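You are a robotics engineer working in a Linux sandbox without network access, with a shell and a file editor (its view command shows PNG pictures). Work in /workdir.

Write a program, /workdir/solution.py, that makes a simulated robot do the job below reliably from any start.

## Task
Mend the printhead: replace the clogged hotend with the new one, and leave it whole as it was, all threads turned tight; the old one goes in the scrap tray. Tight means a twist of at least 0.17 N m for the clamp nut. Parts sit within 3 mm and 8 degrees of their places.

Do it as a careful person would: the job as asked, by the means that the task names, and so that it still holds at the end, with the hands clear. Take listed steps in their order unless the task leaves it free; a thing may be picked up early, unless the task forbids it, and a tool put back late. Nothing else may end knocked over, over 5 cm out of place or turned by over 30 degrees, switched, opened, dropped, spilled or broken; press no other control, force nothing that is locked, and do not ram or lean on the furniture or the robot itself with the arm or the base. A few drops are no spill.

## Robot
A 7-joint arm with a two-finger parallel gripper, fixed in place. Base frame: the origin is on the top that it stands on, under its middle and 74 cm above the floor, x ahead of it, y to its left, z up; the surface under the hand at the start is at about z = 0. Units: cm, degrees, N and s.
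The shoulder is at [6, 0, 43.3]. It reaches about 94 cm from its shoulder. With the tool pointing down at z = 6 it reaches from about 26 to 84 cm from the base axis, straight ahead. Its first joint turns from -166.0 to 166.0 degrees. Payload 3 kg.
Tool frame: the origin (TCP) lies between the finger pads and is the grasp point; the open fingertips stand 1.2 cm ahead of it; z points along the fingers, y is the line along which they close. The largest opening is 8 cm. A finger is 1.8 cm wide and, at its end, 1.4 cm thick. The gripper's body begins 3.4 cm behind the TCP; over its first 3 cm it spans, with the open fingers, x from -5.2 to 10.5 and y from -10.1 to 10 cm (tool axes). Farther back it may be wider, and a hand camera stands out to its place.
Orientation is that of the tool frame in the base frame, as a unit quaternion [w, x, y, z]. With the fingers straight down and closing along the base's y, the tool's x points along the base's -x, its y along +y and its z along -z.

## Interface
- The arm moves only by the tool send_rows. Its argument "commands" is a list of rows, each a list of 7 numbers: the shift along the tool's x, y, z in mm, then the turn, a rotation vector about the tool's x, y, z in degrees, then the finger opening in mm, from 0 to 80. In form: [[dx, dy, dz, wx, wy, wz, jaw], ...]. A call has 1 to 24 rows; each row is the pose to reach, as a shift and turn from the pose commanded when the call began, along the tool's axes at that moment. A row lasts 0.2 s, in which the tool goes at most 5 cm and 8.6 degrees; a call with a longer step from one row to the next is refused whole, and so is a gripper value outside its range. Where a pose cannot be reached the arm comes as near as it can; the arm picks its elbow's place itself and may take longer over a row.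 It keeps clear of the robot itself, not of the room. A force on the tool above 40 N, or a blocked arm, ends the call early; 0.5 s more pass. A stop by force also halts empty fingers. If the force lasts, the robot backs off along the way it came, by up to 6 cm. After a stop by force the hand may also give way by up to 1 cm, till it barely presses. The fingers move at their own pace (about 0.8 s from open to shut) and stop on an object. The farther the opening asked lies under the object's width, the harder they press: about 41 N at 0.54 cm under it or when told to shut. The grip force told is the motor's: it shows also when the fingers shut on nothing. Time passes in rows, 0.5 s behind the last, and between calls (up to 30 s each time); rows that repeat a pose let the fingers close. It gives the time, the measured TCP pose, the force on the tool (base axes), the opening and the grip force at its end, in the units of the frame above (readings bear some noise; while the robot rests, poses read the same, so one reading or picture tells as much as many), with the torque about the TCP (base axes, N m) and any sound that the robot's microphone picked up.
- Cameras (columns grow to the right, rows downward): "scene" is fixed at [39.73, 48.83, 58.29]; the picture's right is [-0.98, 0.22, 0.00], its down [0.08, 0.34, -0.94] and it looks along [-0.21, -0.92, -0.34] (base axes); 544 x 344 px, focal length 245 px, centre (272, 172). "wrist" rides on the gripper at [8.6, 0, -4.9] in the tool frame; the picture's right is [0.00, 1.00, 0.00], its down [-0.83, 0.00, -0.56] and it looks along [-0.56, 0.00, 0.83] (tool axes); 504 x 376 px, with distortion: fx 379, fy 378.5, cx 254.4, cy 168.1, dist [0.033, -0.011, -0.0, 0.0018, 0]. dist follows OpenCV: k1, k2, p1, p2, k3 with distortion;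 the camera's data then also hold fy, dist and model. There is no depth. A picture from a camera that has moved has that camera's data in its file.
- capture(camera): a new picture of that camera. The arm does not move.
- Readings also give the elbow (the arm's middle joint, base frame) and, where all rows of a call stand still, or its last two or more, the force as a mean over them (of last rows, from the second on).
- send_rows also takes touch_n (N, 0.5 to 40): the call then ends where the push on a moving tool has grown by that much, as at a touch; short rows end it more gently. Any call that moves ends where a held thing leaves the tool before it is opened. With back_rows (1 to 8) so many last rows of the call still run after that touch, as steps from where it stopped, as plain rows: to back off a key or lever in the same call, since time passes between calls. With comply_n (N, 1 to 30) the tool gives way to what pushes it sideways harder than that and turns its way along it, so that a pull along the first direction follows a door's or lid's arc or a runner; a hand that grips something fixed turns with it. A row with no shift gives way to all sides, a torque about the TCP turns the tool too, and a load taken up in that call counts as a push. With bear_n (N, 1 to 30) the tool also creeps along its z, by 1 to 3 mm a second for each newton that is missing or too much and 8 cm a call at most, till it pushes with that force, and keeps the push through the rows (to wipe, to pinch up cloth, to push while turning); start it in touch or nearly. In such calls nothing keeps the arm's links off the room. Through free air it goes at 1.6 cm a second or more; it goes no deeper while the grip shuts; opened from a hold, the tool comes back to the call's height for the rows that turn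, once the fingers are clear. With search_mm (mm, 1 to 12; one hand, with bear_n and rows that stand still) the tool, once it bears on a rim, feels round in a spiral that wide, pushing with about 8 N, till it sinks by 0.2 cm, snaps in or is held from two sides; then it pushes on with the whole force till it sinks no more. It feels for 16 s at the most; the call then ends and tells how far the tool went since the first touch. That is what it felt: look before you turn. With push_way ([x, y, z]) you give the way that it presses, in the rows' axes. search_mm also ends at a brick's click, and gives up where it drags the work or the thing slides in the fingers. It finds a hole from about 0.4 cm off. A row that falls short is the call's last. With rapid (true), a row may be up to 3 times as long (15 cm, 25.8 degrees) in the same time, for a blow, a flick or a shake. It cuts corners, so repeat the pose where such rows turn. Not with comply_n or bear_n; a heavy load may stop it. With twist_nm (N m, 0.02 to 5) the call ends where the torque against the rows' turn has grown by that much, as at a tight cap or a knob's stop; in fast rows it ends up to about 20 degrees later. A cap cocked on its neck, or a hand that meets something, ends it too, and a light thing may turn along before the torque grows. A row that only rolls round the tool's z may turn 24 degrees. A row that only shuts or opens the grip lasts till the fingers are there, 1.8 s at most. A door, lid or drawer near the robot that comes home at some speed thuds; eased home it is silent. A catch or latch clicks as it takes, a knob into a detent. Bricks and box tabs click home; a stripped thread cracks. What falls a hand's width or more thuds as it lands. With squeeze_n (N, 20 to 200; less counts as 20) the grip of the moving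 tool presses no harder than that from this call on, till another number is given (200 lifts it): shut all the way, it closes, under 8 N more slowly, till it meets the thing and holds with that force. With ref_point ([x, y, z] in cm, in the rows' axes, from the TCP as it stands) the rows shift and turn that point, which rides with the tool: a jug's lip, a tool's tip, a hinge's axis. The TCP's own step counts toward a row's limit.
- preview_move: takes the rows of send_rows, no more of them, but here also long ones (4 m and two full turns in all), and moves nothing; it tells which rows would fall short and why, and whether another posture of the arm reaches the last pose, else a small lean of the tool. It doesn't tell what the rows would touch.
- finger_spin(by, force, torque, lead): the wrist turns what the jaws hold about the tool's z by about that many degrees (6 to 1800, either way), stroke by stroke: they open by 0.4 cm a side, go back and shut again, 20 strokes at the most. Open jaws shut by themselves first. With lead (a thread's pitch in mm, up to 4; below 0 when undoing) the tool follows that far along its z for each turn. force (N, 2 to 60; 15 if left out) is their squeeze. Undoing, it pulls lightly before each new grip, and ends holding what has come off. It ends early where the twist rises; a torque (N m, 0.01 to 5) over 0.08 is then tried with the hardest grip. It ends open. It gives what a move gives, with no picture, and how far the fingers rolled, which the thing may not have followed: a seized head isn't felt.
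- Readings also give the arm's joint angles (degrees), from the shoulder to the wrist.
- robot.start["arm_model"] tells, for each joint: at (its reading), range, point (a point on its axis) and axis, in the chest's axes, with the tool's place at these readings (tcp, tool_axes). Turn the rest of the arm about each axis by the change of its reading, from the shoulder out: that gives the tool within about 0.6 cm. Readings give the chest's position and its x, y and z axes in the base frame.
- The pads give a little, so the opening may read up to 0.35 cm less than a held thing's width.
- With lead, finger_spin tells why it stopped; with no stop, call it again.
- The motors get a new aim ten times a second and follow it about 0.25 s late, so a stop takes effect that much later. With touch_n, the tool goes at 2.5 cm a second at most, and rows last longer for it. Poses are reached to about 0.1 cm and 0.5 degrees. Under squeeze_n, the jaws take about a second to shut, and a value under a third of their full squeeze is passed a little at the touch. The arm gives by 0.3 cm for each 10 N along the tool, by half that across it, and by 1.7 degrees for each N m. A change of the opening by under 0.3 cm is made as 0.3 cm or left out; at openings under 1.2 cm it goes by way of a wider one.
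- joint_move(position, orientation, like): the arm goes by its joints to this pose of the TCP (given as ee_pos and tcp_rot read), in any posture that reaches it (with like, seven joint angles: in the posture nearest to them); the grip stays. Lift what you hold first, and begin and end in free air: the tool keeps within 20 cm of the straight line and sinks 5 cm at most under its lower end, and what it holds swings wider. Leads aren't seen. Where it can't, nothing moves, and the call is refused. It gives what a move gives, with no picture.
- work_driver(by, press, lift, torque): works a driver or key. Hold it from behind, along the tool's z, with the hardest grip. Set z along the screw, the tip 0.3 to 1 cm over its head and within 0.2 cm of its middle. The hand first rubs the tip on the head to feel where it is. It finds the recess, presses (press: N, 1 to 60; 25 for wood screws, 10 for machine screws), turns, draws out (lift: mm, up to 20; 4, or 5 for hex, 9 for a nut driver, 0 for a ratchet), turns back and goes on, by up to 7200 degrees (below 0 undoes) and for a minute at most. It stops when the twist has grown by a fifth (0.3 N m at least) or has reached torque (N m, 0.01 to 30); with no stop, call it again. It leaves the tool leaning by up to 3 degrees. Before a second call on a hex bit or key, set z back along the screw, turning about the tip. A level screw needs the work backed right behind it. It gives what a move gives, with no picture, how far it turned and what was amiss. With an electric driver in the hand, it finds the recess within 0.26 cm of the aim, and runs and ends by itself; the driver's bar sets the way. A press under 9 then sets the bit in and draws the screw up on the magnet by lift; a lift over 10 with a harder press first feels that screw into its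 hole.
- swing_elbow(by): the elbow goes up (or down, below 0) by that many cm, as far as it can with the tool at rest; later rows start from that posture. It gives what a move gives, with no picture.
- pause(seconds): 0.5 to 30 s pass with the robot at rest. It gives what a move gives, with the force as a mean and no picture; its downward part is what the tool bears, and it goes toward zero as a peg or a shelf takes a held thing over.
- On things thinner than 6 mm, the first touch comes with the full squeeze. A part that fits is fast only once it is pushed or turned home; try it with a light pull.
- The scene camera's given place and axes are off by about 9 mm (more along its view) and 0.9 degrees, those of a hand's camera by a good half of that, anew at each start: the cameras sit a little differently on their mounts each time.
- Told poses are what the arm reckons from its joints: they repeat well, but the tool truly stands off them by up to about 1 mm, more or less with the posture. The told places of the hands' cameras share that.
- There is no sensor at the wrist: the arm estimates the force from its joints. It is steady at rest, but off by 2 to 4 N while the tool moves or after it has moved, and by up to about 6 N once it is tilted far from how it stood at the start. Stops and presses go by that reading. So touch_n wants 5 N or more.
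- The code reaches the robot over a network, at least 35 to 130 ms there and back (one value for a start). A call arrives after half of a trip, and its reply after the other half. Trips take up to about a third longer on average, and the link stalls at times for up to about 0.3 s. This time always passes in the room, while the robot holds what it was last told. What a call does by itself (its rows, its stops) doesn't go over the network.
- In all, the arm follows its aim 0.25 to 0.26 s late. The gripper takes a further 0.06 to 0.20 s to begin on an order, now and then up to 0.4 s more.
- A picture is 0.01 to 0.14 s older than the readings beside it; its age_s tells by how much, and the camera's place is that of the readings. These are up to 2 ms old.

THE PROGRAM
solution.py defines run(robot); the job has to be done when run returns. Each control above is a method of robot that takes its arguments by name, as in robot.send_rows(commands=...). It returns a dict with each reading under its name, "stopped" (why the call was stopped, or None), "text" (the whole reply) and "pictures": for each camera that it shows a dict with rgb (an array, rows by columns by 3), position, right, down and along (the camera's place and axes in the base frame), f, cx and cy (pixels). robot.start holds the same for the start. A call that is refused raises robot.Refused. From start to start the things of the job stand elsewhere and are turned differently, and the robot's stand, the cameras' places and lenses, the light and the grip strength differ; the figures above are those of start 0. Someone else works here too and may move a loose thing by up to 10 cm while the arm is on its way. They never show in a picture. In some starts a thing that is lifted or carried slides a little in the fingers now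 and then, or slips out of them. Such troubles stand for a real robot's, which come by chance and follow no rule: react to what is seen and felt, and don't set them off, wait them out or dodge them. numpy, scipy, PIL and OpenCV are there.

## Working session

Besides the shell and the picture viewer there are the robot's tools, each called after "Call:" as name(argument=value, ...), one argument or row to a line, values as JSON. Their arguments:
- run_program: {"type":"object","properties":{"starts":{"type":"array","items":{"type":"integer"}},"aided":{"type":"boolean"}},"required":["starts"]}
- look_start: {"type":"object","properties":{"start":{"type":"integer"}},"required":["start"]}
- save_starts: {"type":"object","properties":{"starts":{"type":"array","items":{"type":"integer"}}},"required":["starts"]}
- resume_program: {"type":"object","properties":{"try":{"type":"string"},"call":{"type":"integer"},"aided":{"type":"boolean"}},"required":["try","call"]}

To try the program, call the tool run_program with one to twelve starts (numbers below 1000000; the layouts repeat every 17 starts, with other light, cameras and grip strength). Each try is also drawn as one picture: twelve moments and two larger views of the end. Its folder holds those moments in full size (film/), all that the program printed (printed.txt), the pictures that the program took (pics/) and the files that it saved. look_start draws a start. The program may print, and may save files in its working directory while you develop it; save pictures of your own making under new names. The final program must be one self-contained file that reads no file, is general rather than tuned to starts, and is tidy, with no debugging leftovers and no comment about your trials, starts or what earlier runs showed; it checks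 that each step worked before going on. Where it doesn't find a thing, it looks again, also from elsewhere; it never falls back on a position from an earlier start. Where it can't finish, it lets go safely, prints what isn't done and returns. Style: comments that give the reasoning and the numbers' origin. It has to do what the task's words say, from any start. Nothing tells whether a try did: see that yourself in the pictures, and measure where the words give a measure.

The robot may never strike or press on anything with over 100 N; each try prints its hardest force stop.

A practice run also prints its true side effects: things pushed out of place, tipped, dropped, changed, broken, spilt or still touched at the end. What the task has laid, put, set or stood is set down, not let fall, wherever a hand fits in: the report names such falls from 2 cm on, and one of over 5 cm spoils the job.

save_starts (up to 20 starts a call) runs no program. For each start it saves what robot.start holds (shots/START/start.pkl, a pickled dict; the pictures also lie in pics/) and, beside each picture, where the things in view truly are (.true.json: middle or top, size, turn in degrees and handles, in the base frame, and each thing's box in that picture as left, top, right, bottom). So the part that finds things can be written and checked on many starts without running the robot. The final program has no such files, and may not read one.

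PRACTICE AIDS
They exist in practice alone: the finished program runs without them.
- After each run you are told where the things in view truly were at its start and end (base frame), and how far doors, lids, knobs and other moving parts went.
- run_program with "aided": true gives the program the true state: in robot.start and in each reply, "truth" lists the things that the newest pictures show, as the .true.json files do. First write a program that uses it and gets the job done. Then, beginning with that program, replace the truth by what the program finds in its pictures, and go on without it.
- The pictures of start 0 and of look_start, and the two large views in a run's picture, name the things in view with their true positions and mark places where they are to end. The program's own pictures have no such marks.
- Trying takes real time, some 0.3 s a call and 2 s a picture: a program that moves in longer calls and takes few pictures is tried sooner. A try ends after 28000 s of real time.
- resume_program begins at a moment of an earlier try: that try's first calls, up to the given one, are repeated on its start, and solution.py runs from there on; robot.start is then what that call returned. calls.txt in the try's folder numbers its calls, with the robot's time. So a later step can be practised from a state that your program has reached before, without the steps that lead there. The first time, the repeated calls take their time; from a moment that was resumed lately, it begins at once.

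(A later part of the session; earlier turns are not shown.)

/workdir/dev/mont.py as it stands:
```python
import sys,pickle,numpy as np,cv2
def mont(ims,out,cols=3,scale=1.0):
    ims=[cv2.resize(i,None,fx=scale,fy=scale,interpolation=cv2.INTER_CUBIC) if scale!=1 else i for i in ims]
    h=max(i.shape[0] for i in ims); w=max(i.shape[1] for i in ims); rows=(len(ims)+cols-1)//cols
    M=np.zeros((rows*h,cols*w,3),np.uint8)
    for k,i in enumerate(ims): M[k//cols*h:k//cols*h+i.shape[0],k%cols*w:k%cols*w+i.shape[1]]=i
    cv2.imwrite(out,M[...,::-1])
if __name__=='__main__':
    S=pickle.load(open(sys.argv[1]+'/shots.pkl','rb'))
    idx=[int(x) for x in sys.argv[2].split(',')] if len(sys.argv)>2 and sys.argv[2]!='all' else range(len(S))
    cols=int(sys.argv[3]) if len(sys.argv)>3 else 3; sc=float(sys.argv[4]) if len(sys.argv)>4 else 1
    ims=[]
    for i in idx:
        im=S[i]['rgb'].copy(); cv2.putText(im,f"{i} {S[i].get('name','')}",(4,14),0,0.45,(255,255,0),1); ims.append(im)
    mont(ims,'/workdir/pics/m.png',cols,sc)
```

View /workdir/pics/m.png

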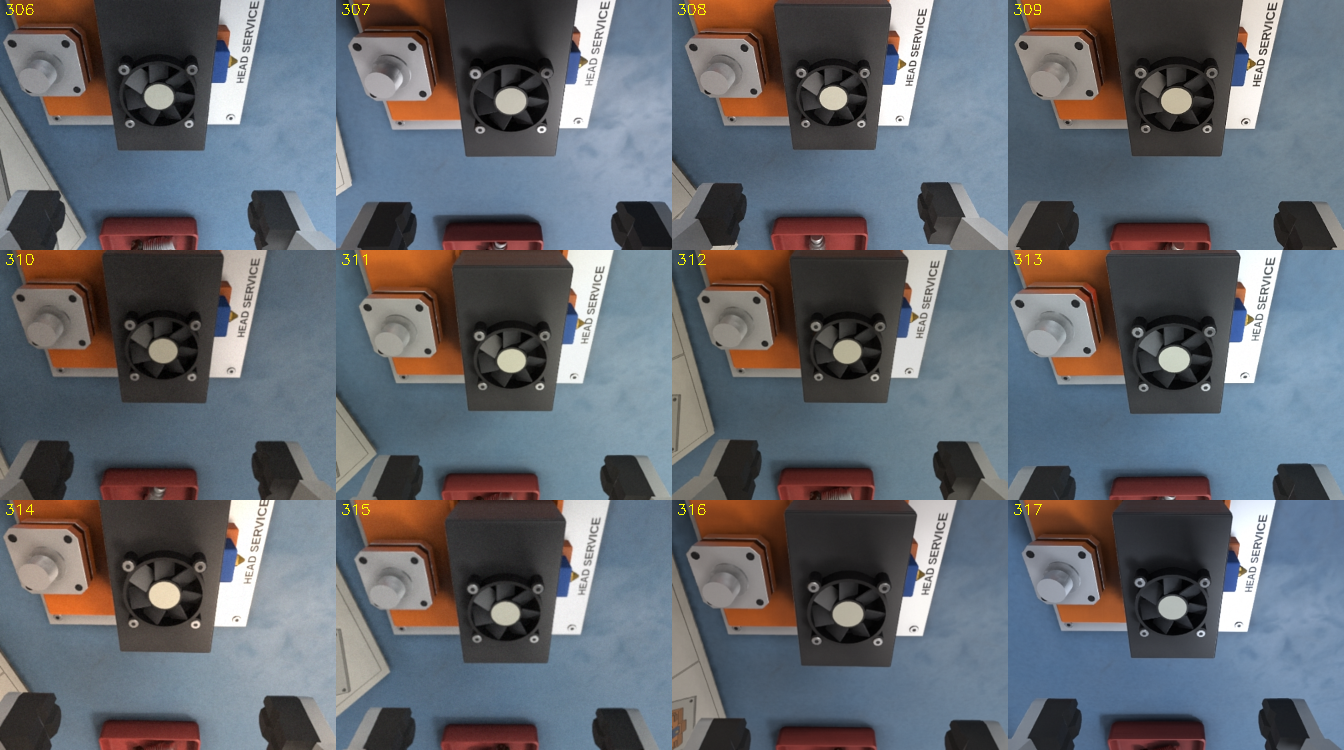

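View /workdir/pics/m2.png

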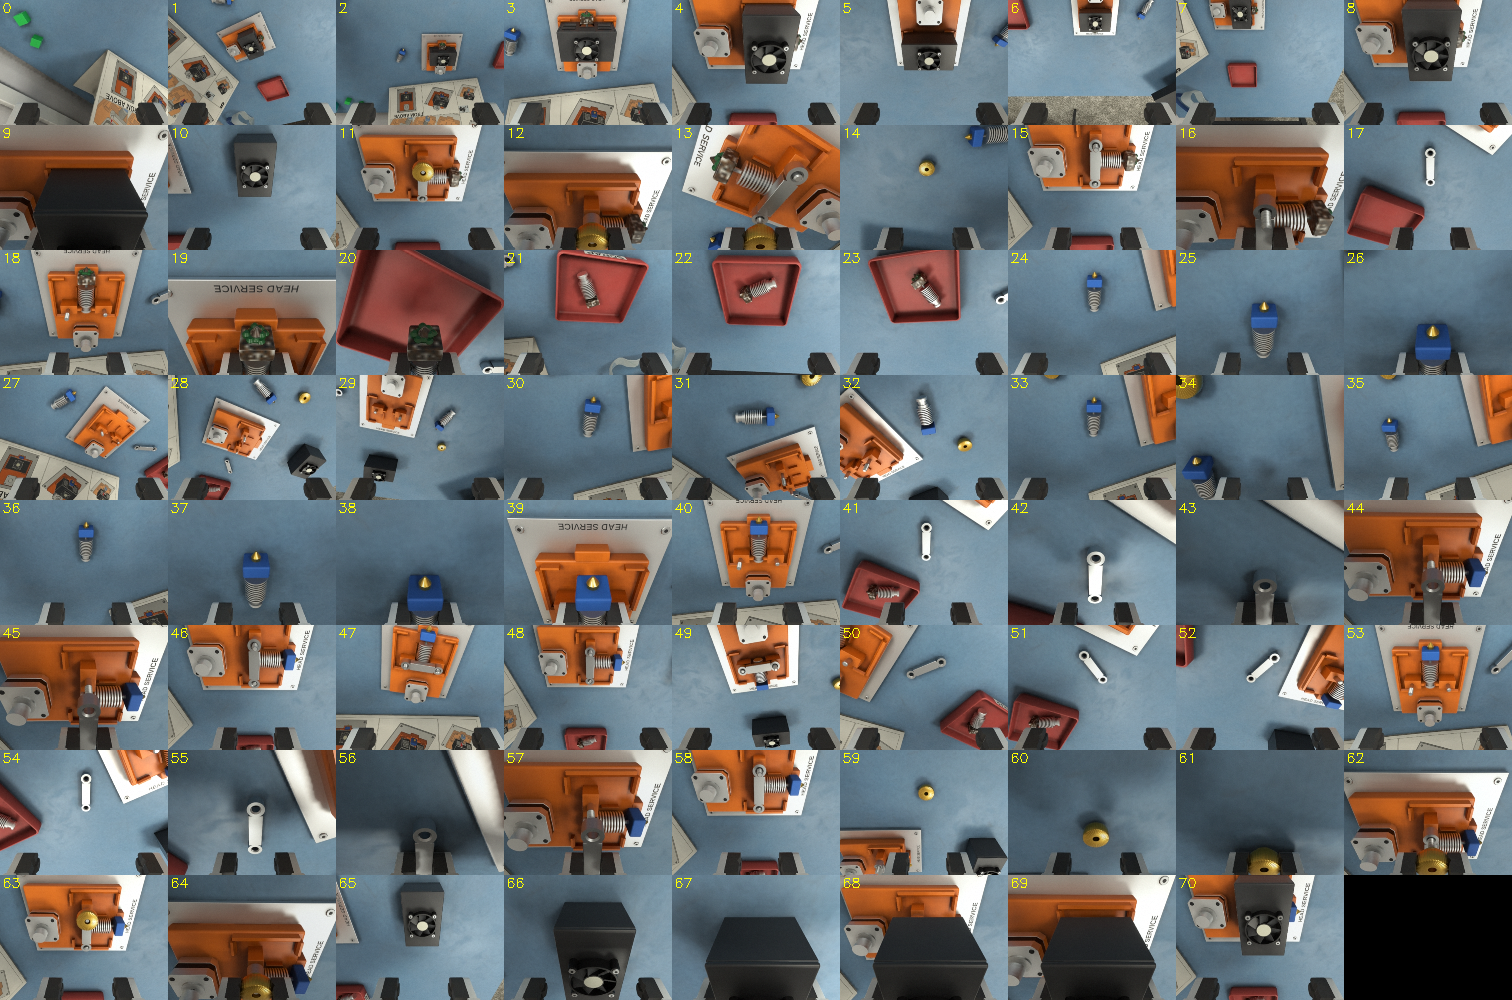

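```bash
cd /workdir/dev; cat > strip.py <<'EOF'
import cv2, glob, sys, numpy as np
from mont import mont
ims=[]
for r in sys.argv[1:]:
    fs=sorted(glob.glob(f'/workdir/runs/{r}/pics/*wrist.png'))[8:]
    for k,f in enumerate(fs):
        im=cv2.resize(cv2.imread(f)[...,::-1],(112,84),interpolation=cv2.INTER_AREA); cv2.putText(im,f'{r[-2:]}:{k+8}',(2,10),0,0.35,(255,255,0),1); ims.append(im)
    while len(ims)%14: ims.append(np.zeros((84,112,3),np.uint8))
mont(ims,'/workdir/pics/m.png',14)
EOF
python3 strip.py 039_start306 039_start307 039_start314; for s in 308 309 310 313 315 316 317; do echo -n "$s:$(ls ../runs/039_start$s/pics/*wrist.png | wc -l) "; done
```

```text
308:47 309:46 310:46 313:46 315:50 316:49 317:47 
```

View /workdir/pics/m.png

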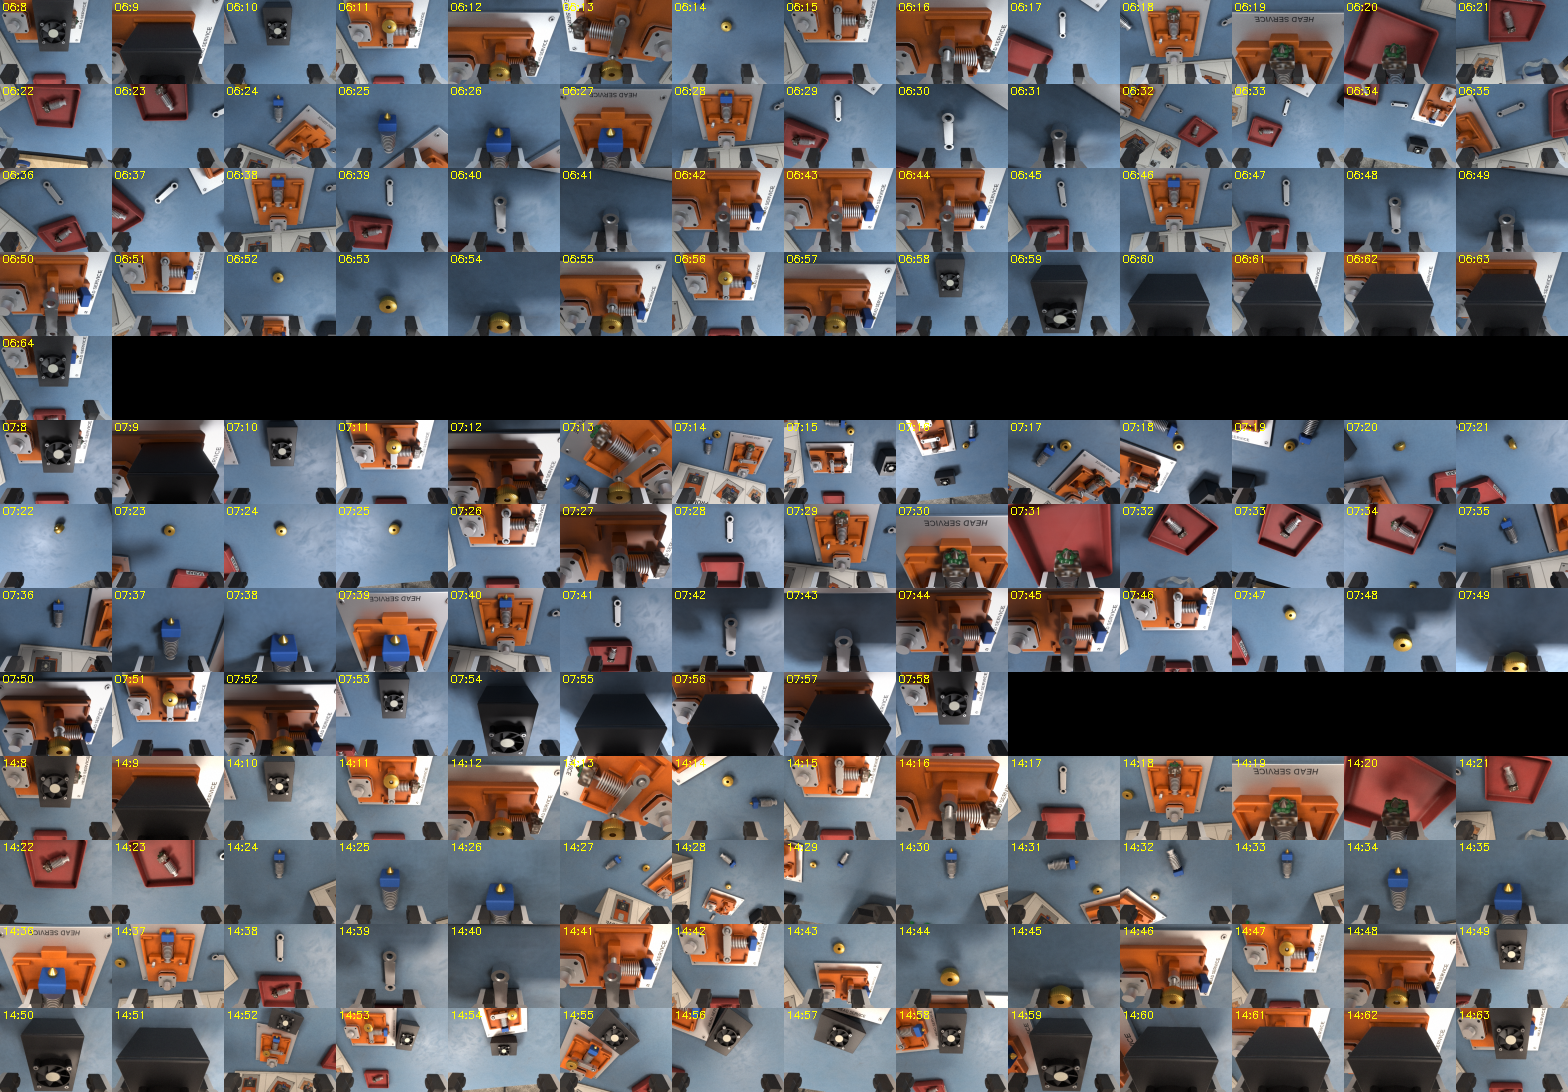

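Call:
run_program(
  starts=[318,319,320,321,322,323,324,325,326,327,328,329],
)

```text
start 318: the program ran to its end; ended at 754 s after 230 calls; force stops 0; side effects: none; picture: runs/040_start318/film.png
truly, at the start (base frame, cm): new hotend middle [3.2, -33.1, 1.1], turned 125.0 degrees; fan cover middle [9.2, -47.4, 5.1], turned 135.0 degrees; scrap tray top [28.3, -69.3, 0.4], turned 135.0 degrees
truly, at the end (base frame, cm): new hotend middle [10.4, -46.2, 3.3], turned 135.0 degrees; fan cover middle [9.2, -47.4, 5.1], turned 135.0 degrees; clogged hotend middle [27.8, -69.2, 1.5], turned 153.0 degrees; scrap tray top [28.3, -69.3, 0.4], turned 135.0 degrees; printhead leaflet middle [-1.8, -72.7, 13.3], turned 151.0 degrees; scrap tray middle [28.3, -69.3, 1.3], turned 135.0 degrees
The new hotend is in, the clamp is tight, the cover is on and the old hotend lies in the tray.

start 319: the program ran to its end; ended at 714 s after 226 calls; force stops 0; side effects: none; picture: runs/040_start319/film.png
truly, at the start (base frame, cm): new hotend middle [35.8, 24.2, 1.1], turned -80.0 degrees; fan cover middle [32.0, 45.0, 5.1], turned -90.0 degrees; clogged hotend middle [30.4, 45.0, 3.3], turned -90.0 degrees; scrap tray top [34.0, 74.0, 0.4], turned -90.0 degrees
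truly, at the end (base frame, cm): new hotend middle [30.3, 45.0, 3.3], turned -90.0 degrees; fan cover middle [32.0, 45.0, 5.1], turned -90.0 degrees; clogged hotend middle [33.8, 72.8, 1.5], turned 113.0 degrees; scrap tray top [34.0, 74.0, 0.4], turned -90.0 degrees; printhead leaflet middle [60.9, 48.5, 13.3], turned -95.0 degrees; scrap tray middle [34.0, 74.0, 1.3], turned -90.0 degrees
The new hotend is in, the clamp is tight, the cover is on and the old hotend lies in the tray.

start 320: the program ran to its end; ended at 668 s after 200 calls; force stops 0; side effects: none; picture: runs/040_start320/film.png
truly, at the start (base frame, cm): new hotend middle [17.1, 42.3, 1.1], turned -56.0 degrees; fan cover middle [32.0, 50.0, 5.1], turned -90.0 degrees; clogged hotend middle [30.4, 50.0, 3.3], turned -90.0 degrees; scrap tray top [34.0, 79.0, 0.4], turned -90.0 degrees
truly, at the end (base frame, cm): new hotend middle [30.4, 50.0, 3.4], turned -90.0 degrees; fan cover middle [32.0, 50.0, 5.1], turned -90.0 degrees; clogged hotend middle [33.6, 77.6, 1.5], turned 160.0 degrees; scrap tray top [34.0, 79.0, 0.4], turned -90.0 degrees; printhead leaflet middle [60.8, 46.8, 13.3], turned -86.0 degrees; scrap tray middle [34.0, 79.0, 1.3], turned -90.0 degrees
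The new hotend is in, the clamp is tight, the cover is on and the old hotend lies in the tray.

start 321: the program ran to its end; ended at 653 s after 189 calls; force stops 0; side effects: none; picture: runs/040_start321/film.png
truly, at the start (base frame, cm): new hotend middle [22.4, -22.8, 1.1], turned 166.0 degrees; fan cover middle [40.0, -27.0, 5.1], turned 180.0 degrees; clogged hotend middle [40.0, -25.4, 3.3], turned 180.0 degrees; scrap tray top [69.0, -29.0, 0.4], turned 180.0 degrees; printhead leaflet middle [44.9, -56.9, 13.3], turned 173.0 degrees; scrap tray middle [69.0, -29.0, 1.3], turned 180.0 degrees
truly, at the end (base frame, cm): new hotend middle [39.9, -25.3, 3.3], turned -179.0 degrees; fan cover middle [40.0, -27.0, 5.1], turned -180.0 degrees; clogged hotend middle [68.5, -29.1, 1.5], turned -160.0 degrees; scrap tray top [69.1, -29.1, 0.4], turned 180.0 degrees; printhead leaflet middle [44.9, -56.9, 13.3], turned 173.0 degrees; scrap tray middle [69.1, -29.1, 1.3], turned 180.0 degrees
The new hotend is in, the clamp is tight, the cover is on and the old hotend lies in the tray.

start 322: the program ran to its end; ended at 766 s after 239 calls; force stops 0; side effects: none; picture: runs/040_start322/film.png
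truly, at the start (base frame, cm): new hotend middle [49.5, 9.4, 1.1], turned -159.0 degrees; fan cover middle [61.5, 16.3, 5.1], turned -135.0 degrees; clogged hotend middle [60.3, 17.4, 3.3], turned -135.0 degrees; scrap tray top [83.4, 35.4, 0.4], turned -135.0 degrees; printhead leaflet middle [82.1, 1.6, 13.3], turned -147.0 degrees; scrap tray middle [83.4, 35.4, 1.3], turned -135.0 degrees
truly, at the end (base frame, cm): new hotend middle [60.3, 17.4, 3.3], turned -134.0 degrees; fan cover middle [61.5, 16.3, 5.1], turned -135.0 degrees; clogged hotend middle [82.1, 34.6, 1.5], turned 115.0 degrees; scrap tray top [83.4, 35.4, 0.4], turned -135.0 degrees; printhead leaflet middle [82.1, 1.6, 13.3], turned -147.0 degrees; scrap tray middle [83.4, 35.4, 1.3], turned -135.0 degrees
The new hotend is in, the clamp is tight, the cover is on and the old hotend lies in the tray.

start 323: the program ran to its end; ended at 719 s after 203 calls; force stops 0; side effects: none; picture: runs/040_start323/film.png
truly, at the start (base frame, cm): new hotend middle [42.4, -30.0, 1.1], turned -142.0 degrees; fan cover middle [55.0, -32.0, 5.1], turned 180.0 degrees; clogged hotend middle [55.0, -30.4, 3.3], turned 180.0 degrees; scrap tray top [84.0, -34.0, 0.4], turned 180.0 degrees; printhead leaflet middle [61.9, -54.9, 13.3], turned -173.0 degrees
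truly, at the end (base frame, cm): new hotend middle [55.0, -30.3, 3.3], turned 180.0 degrees; fan cover middle [55.0, -32.0, 5.1], turned 180.0 degrees; clogged hotend middle [82.5, -34.1, 1.5], turned 21.0 degrees; scrap tray top [84.0, -34.1, 0.4], turned -180.0 degrees; printhead leaflet middle [61.9, -54.9, 13.3], turned -173.0 degrees; scrap tray middle [84.0, -34.1, 1.3], turned -180.0 degrees
The new hotend is in, the clamp is tight, the cover is on and the old hotend lies in the tray.

start 324: the program ran to its end; ended at 848 s after 266 calls; force stops 0; side effects: none; picture: runs/040_start324/film.png
truly, at the start (base frame, cm): new hotend middle [21.2, 36.5, 1.1], turned -114.0 degrees; fan cover middle [22.0, 50.0, 5.1], turned -90.0 degrees; clogged hotend middle [20.4, 50.0, 3.3], turned -90.0 degrees; scrap tray top [24.0, 79.0, 0.4], turned -90.0 degrees; printhead leaflet middle [44.3, 42.5, 13.3], turned -100.0 degrees
truly, at the end (base frame, cm): new hotend middle [20.3, 50.0, 3.3], turned -90.0 degrees; fan cover middle [22.0, 50.0, 5.1], turned -90.0 degrees; clogged hotend middle [24.1, 77.2, 1.5], turned 165.0 degrees; scrap tray top [24.0, 79.0, 0.4], turned -90.0 degrees; printhead leaflet middle [44.3, 42.5, 13.3], turned -100.0 degrees; scrap tray middle [24.0, 79.0, 1.3], turned -90.0 degrees
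The new hotend is in, the clamp is tight, the cover is on and the old hotend lies in the tray.

start 325: the program ran to its end; ended at 748 s after 228 calls; force stops 0; side effects: none; picture: runs/040_start325/film.png
truly, at the start (base frame, cm): new hotend middle [25.3, 31.4, 1.1], turned -117.0 degrees; fan cover middle [40.3, 37.5, 5.1], turned -135.0 degrees; clogged hotend middle [39.1, 38.7, 3.3], turned -135.0 degrees; scrap tray top [62.2, 56.6, 0.4], turned -135.0 degrees; printhead leaflet middle [66.4, 25.1, 13.3], turned -124.0 degrees; scrap tray middle [62.2, 56.6, 1.3], turned -135.0 degrees
truly, at the end (base frame, cm): new hotend middle [39.1, 38.7, 3.3], turned -135.0 degrees; fan cover middle [40.3, 37.5, 5.1], turned -135.0 degrees; clogged hotend middle [61.8, 55.8, 1.5], turned 131.0 degrees; scrap tray top [62.2, 56.6, 0.4], turned -135.0 degrees; printhead leaflet middle [66.4, 25.1, 13.3], turned -124.0 degrees; scrap tray middle [62.2, 56.6, 1.3], turned -135.0 degrees
The new hotend is in, the clamp is tight, the cover is on and the old hotend lies in the tray.

start 326: the program ran to its end; ended at 680 s after 202 calls; force stops 0; side effects: none; picture: runs/040_start326/film.png
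truly, at the start (base frame, cm): new hotend middle [50.1, 10.0, 1.1], turned -108.0 degrees; fan cover middle [61.5, 16.3, 5.1], turned -135.0 degrees; clogged hotend middle [60.3, 17.4, 3.3], turned -135.0 degrees; scrap tray top [83.4, 35.4, 0.4], turned -135.0 degrees; test cube middle [50.9, -38.2, 1.3], turned -70.0 degrees; test cube middle [57.3, -36.1, 1.3], turned -115.0 degrees; printhead leaflet middle [73.3, -10.5, 13.3], turned -137.0 degrees; printed pot middle [46.7, -48.1, 3.5], turned -135.0 degrees
truly, at the end (base frame, cm): new hotend middle [60.4, 17.4, 3.3], turned -135.0 degrees; fan cover middle [61.5, 16.3, 5.1], turned -135.0 degrees; clogged hotend middle [81.9, 34.0, 1.5], turned 111.0 degrees; scrap tray top [83.4, 35.4, 0.4], turned -135.0 degrees; printhead leaflet middle [73.3, -10.5, 13.3], turned -137.0 degrees; scrap tray middle [83.4, 35.4, 1.3], turned -135.0 degrees
The new hotend is in, the clamp is tight, the cover is on and the old hotend lies in the tray.

start 327: the program ran to its end; ended at 685 s after 200 calls; force stops 0; side effects: none; picture: runs/040_start327/film.png
truly, at the start (base frame, cm): new hotend middle [21.7, 36.8, 1.1], turned -59.0 degrees; fan cover middle [27.0, 50.0, 5.1], turned -90.0 degrees; clogged hotend middle [25.4, 50.0, 3.3], turned -90.0 degrees; scrap tray top [29.0, 79.0, 0.4], turned -90.0 degrees
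truly, at the end (base frame, cm): new hotend middle [25.4, 50.0, 3.3], turned -90.0 degrees; fan cover middle [27.0, 50.0, 5.1], turned -90.0 degrees; clogged hotend middle [28.4, 77.4, 1.5], turned 168.0 degrees; scrap tray top [29.0, 79.0, 0.4], turned -90.0 degrees; printhead leaflet middle [55.2, 56.4, 13.3], turned -95.0 degrees; scrap tray middle [29.0, 79.0, 1.3], turned -90.0 degrees
The new hotend is in, the clamp is tight, the cover is on and the old hotend lies in the tray.

start 328: the program ran to its end; ended at 857 s after 248 calls; force stops 0; side effects: none; picture: runs/040_start328/film.png
truly, at the start (base frame, cm): new hotend middle [44.7, 3.7, 1.1], turned -161.0 degrees; fan cover middle [54.4, 16.3, 5.1], turned -135.0 degrees; clogged hotend middle [53.3, 17.4, 3.3], turned -135.0 degrees; scrap tray top [76.4, 35.4, 0.4], turned -135.0 degrees; printhead leaflet middle [73.5, -4.3, 13.3], turned -126.0 degrees
truly, at the end (base frame, cm): new hotend middle [53.2, 17.4, 3.3], turned -134.0 degrees; fan cover middle [54.4, 16.3, 5.1], turned -135.0 degrees; clogged hotend middle [75.3, 34.8, 1.5], turned 73.0 degrees; scrap tray top [76.4, 35.4, 0.4], turned -135.0 degrees; printhead leaflet middle [73.5, -4.3, 13.3], turned -126.0 degrees; scrap tray middle [76.4, 35.4, 1.3], turned -135.0 degrees
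The new hotend is in, the clamp is tight, the cover is on and the old hotend lies in the tray.

start 329: the program ran to its end; ended at 679 s after 204 calls; force stops 0; side effects: none; picture: runs/040_start329/film.png
truly, at the start (base frame, cm): new hotend middle [37.2, 5.8, 1.1], turned -117.0 degrees; fan cover middle [54.4, 16.3, 5.1], turned -135.0 degrees; clogged hotend middle [53.3, 17.4, 3.3], turned -135.0 degrees; scrap tray top [76.4, 35.4, 0.4], turned -135.0 degrees
truly, at the end (base frame, cm): new hotend middle [53.2, 17.4, 3.3], turned -135.0 degrees; fan cover middle [54.4, 16.3, 5.1], turned -135.0 degrees; clogged hotend middle [75.6, 34.6, 1.5], turned 70.0 degrees; scrap tray top [76.4, 35.4, 0.4], turned -135.0 degrees; printhead leaflet middle [65.6, -3.8, 13.3], turned -140.0 degrees; scrap tray middle [76.4, 35.4, 1.3], turned -135.0 degrees
The new hotend is in, the clamp is tight, the cover is on and the old hotend lies in the tray.
```

```bash
cd /workdir/dev; for s in $(seq 318 329); do echo -n "$s:$(ls ../runs/040_start$s/pics/*wrist.png | wc -l) "; done; echo; python3 - <<'EOF'
import cv2, glob, numpy as np
from mont import mont
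ims=[]
for s in range(318,330):
    fs=sorted(glob.glob(f'/workdir/runs/040_start{s}/pics/*wrist.png'))
    im=cv2.resize(cv2.imread(fs[-1])[...,::-1],(252,188)); cv2.putText(im,str(s),(4,14),0,0.5,(255,255,0),1); ims.append(im)
mont(ims,'/workdir/pics/m2.png',6)
EOF
python3 strip.py 040_start324 040_start328 040_start322; cp ../pics/m.png ../pics/m3.png; python3 strip.py 040_start318 040_start319 040_start325; cmp ../runs/040_start329/solution.py ../solution.py && echo same
```

```text
318:56 319:52 320:46 321:46 322:55 323:48 324:64 325:53 326:46 327:47 328:60 329:49 
same
```

View /workdir/pics/m2.png

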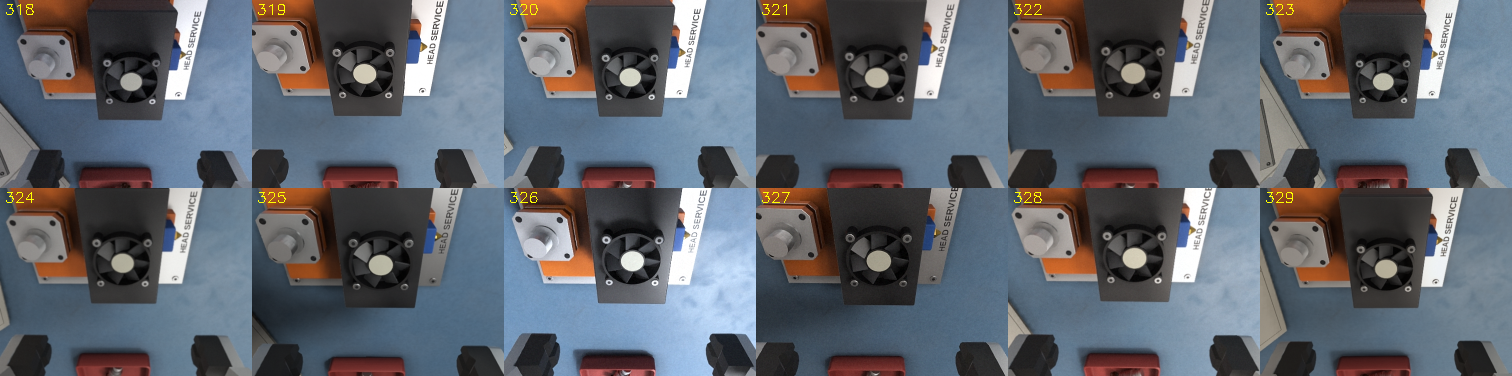

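View /workdir/pics/m3.png

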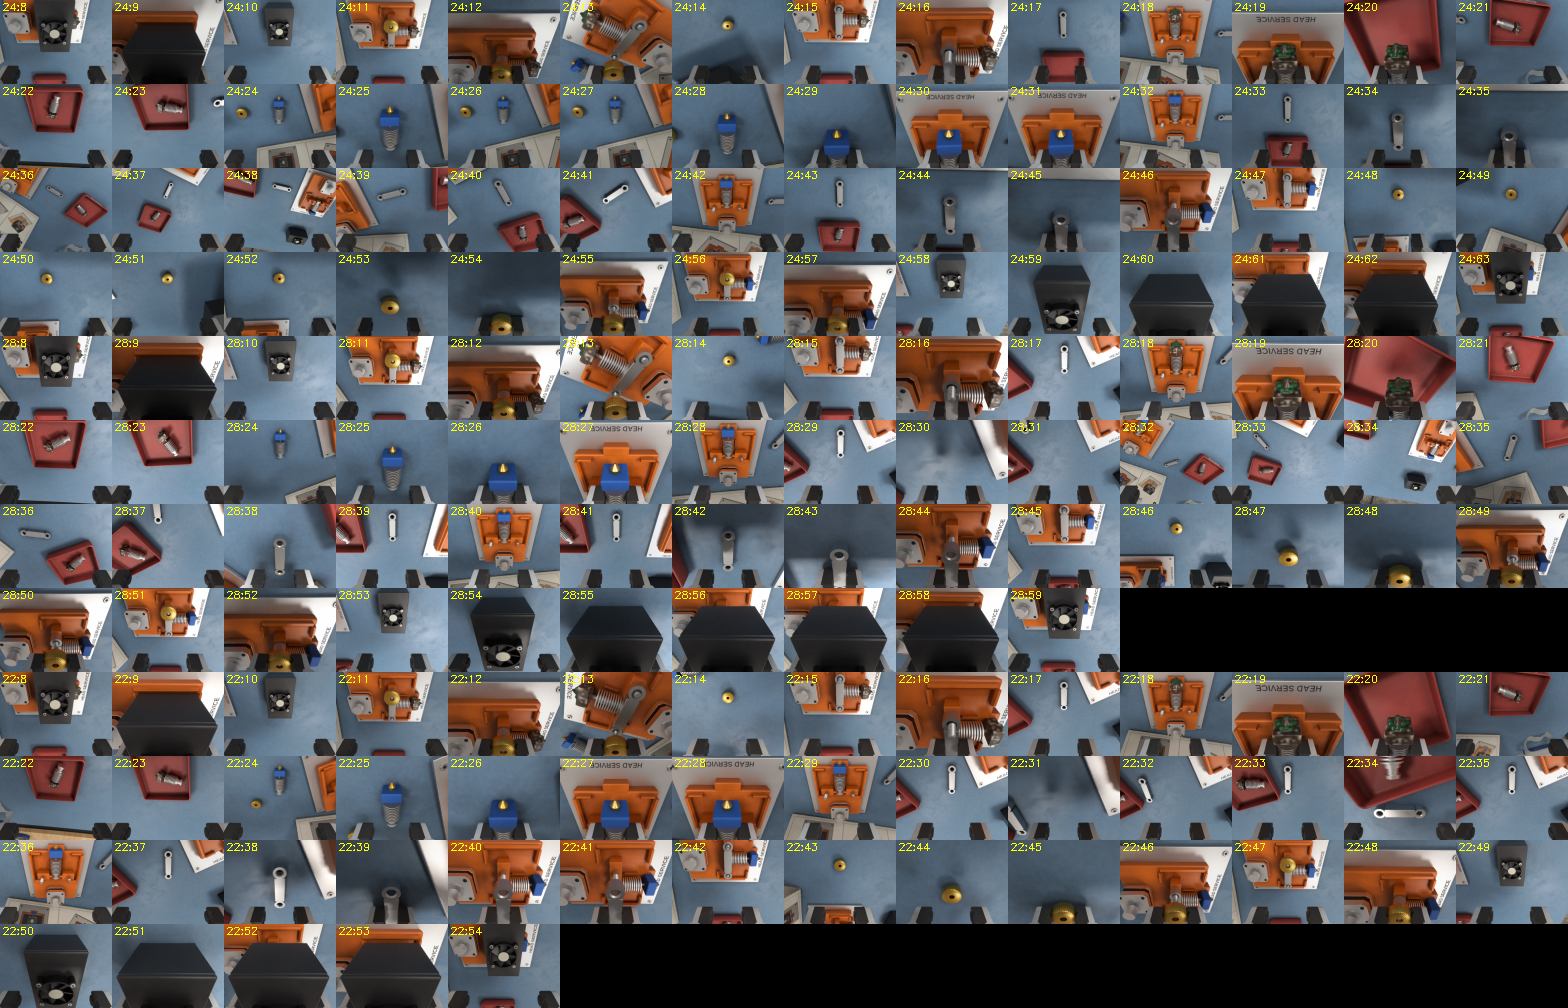

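View /workdir/pics/m.png

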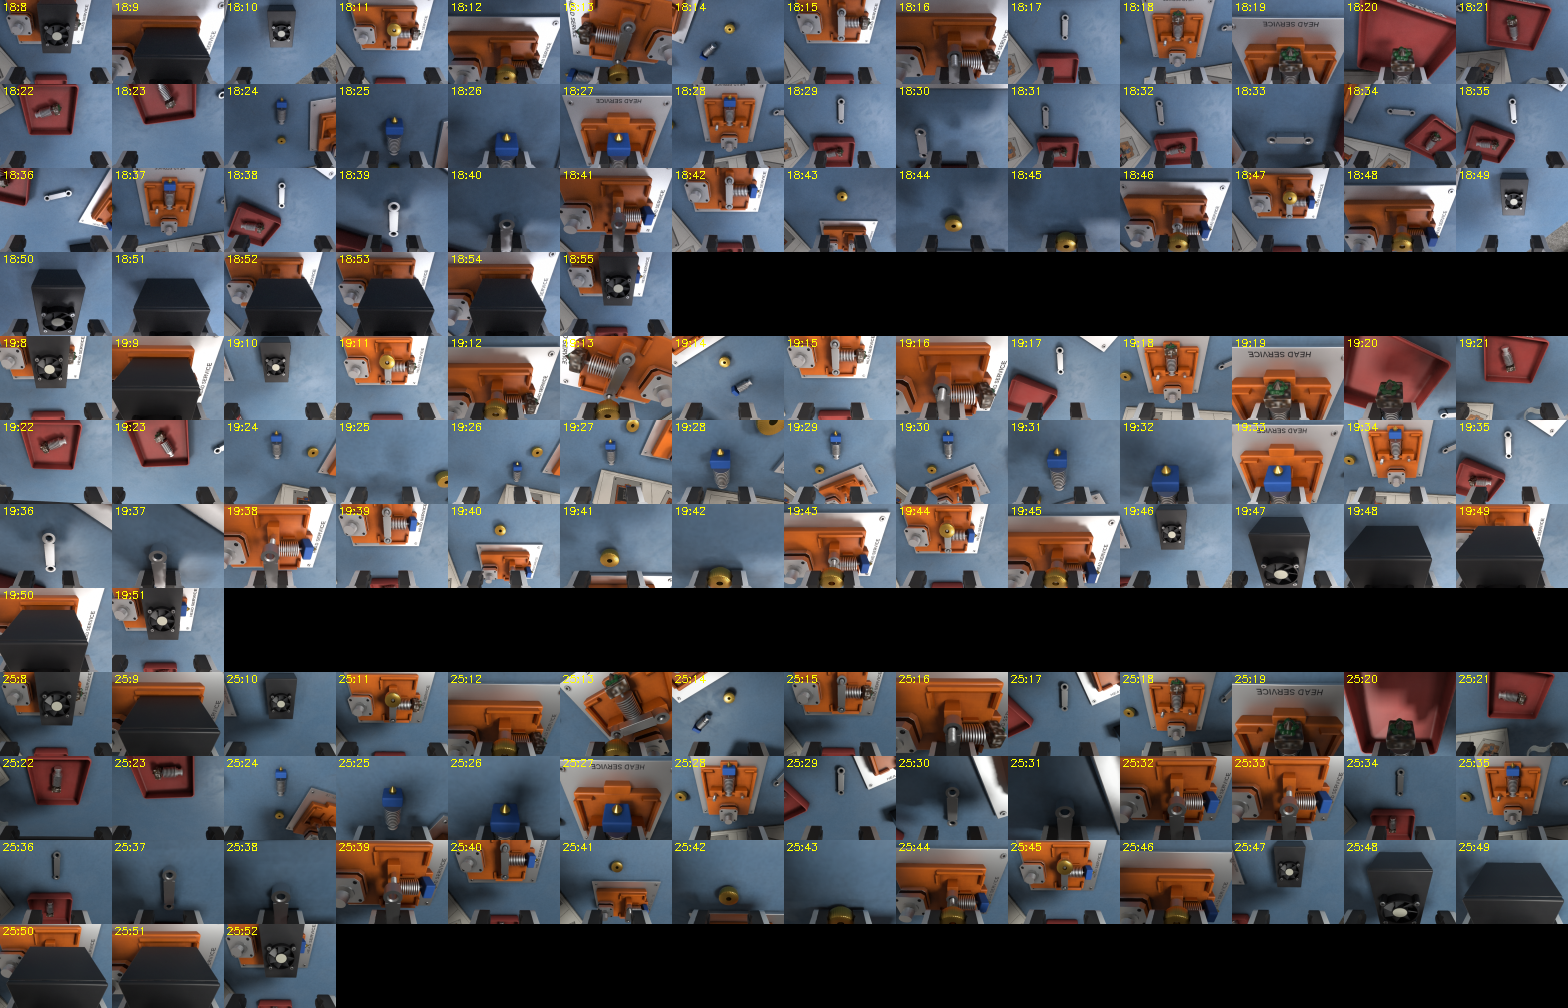

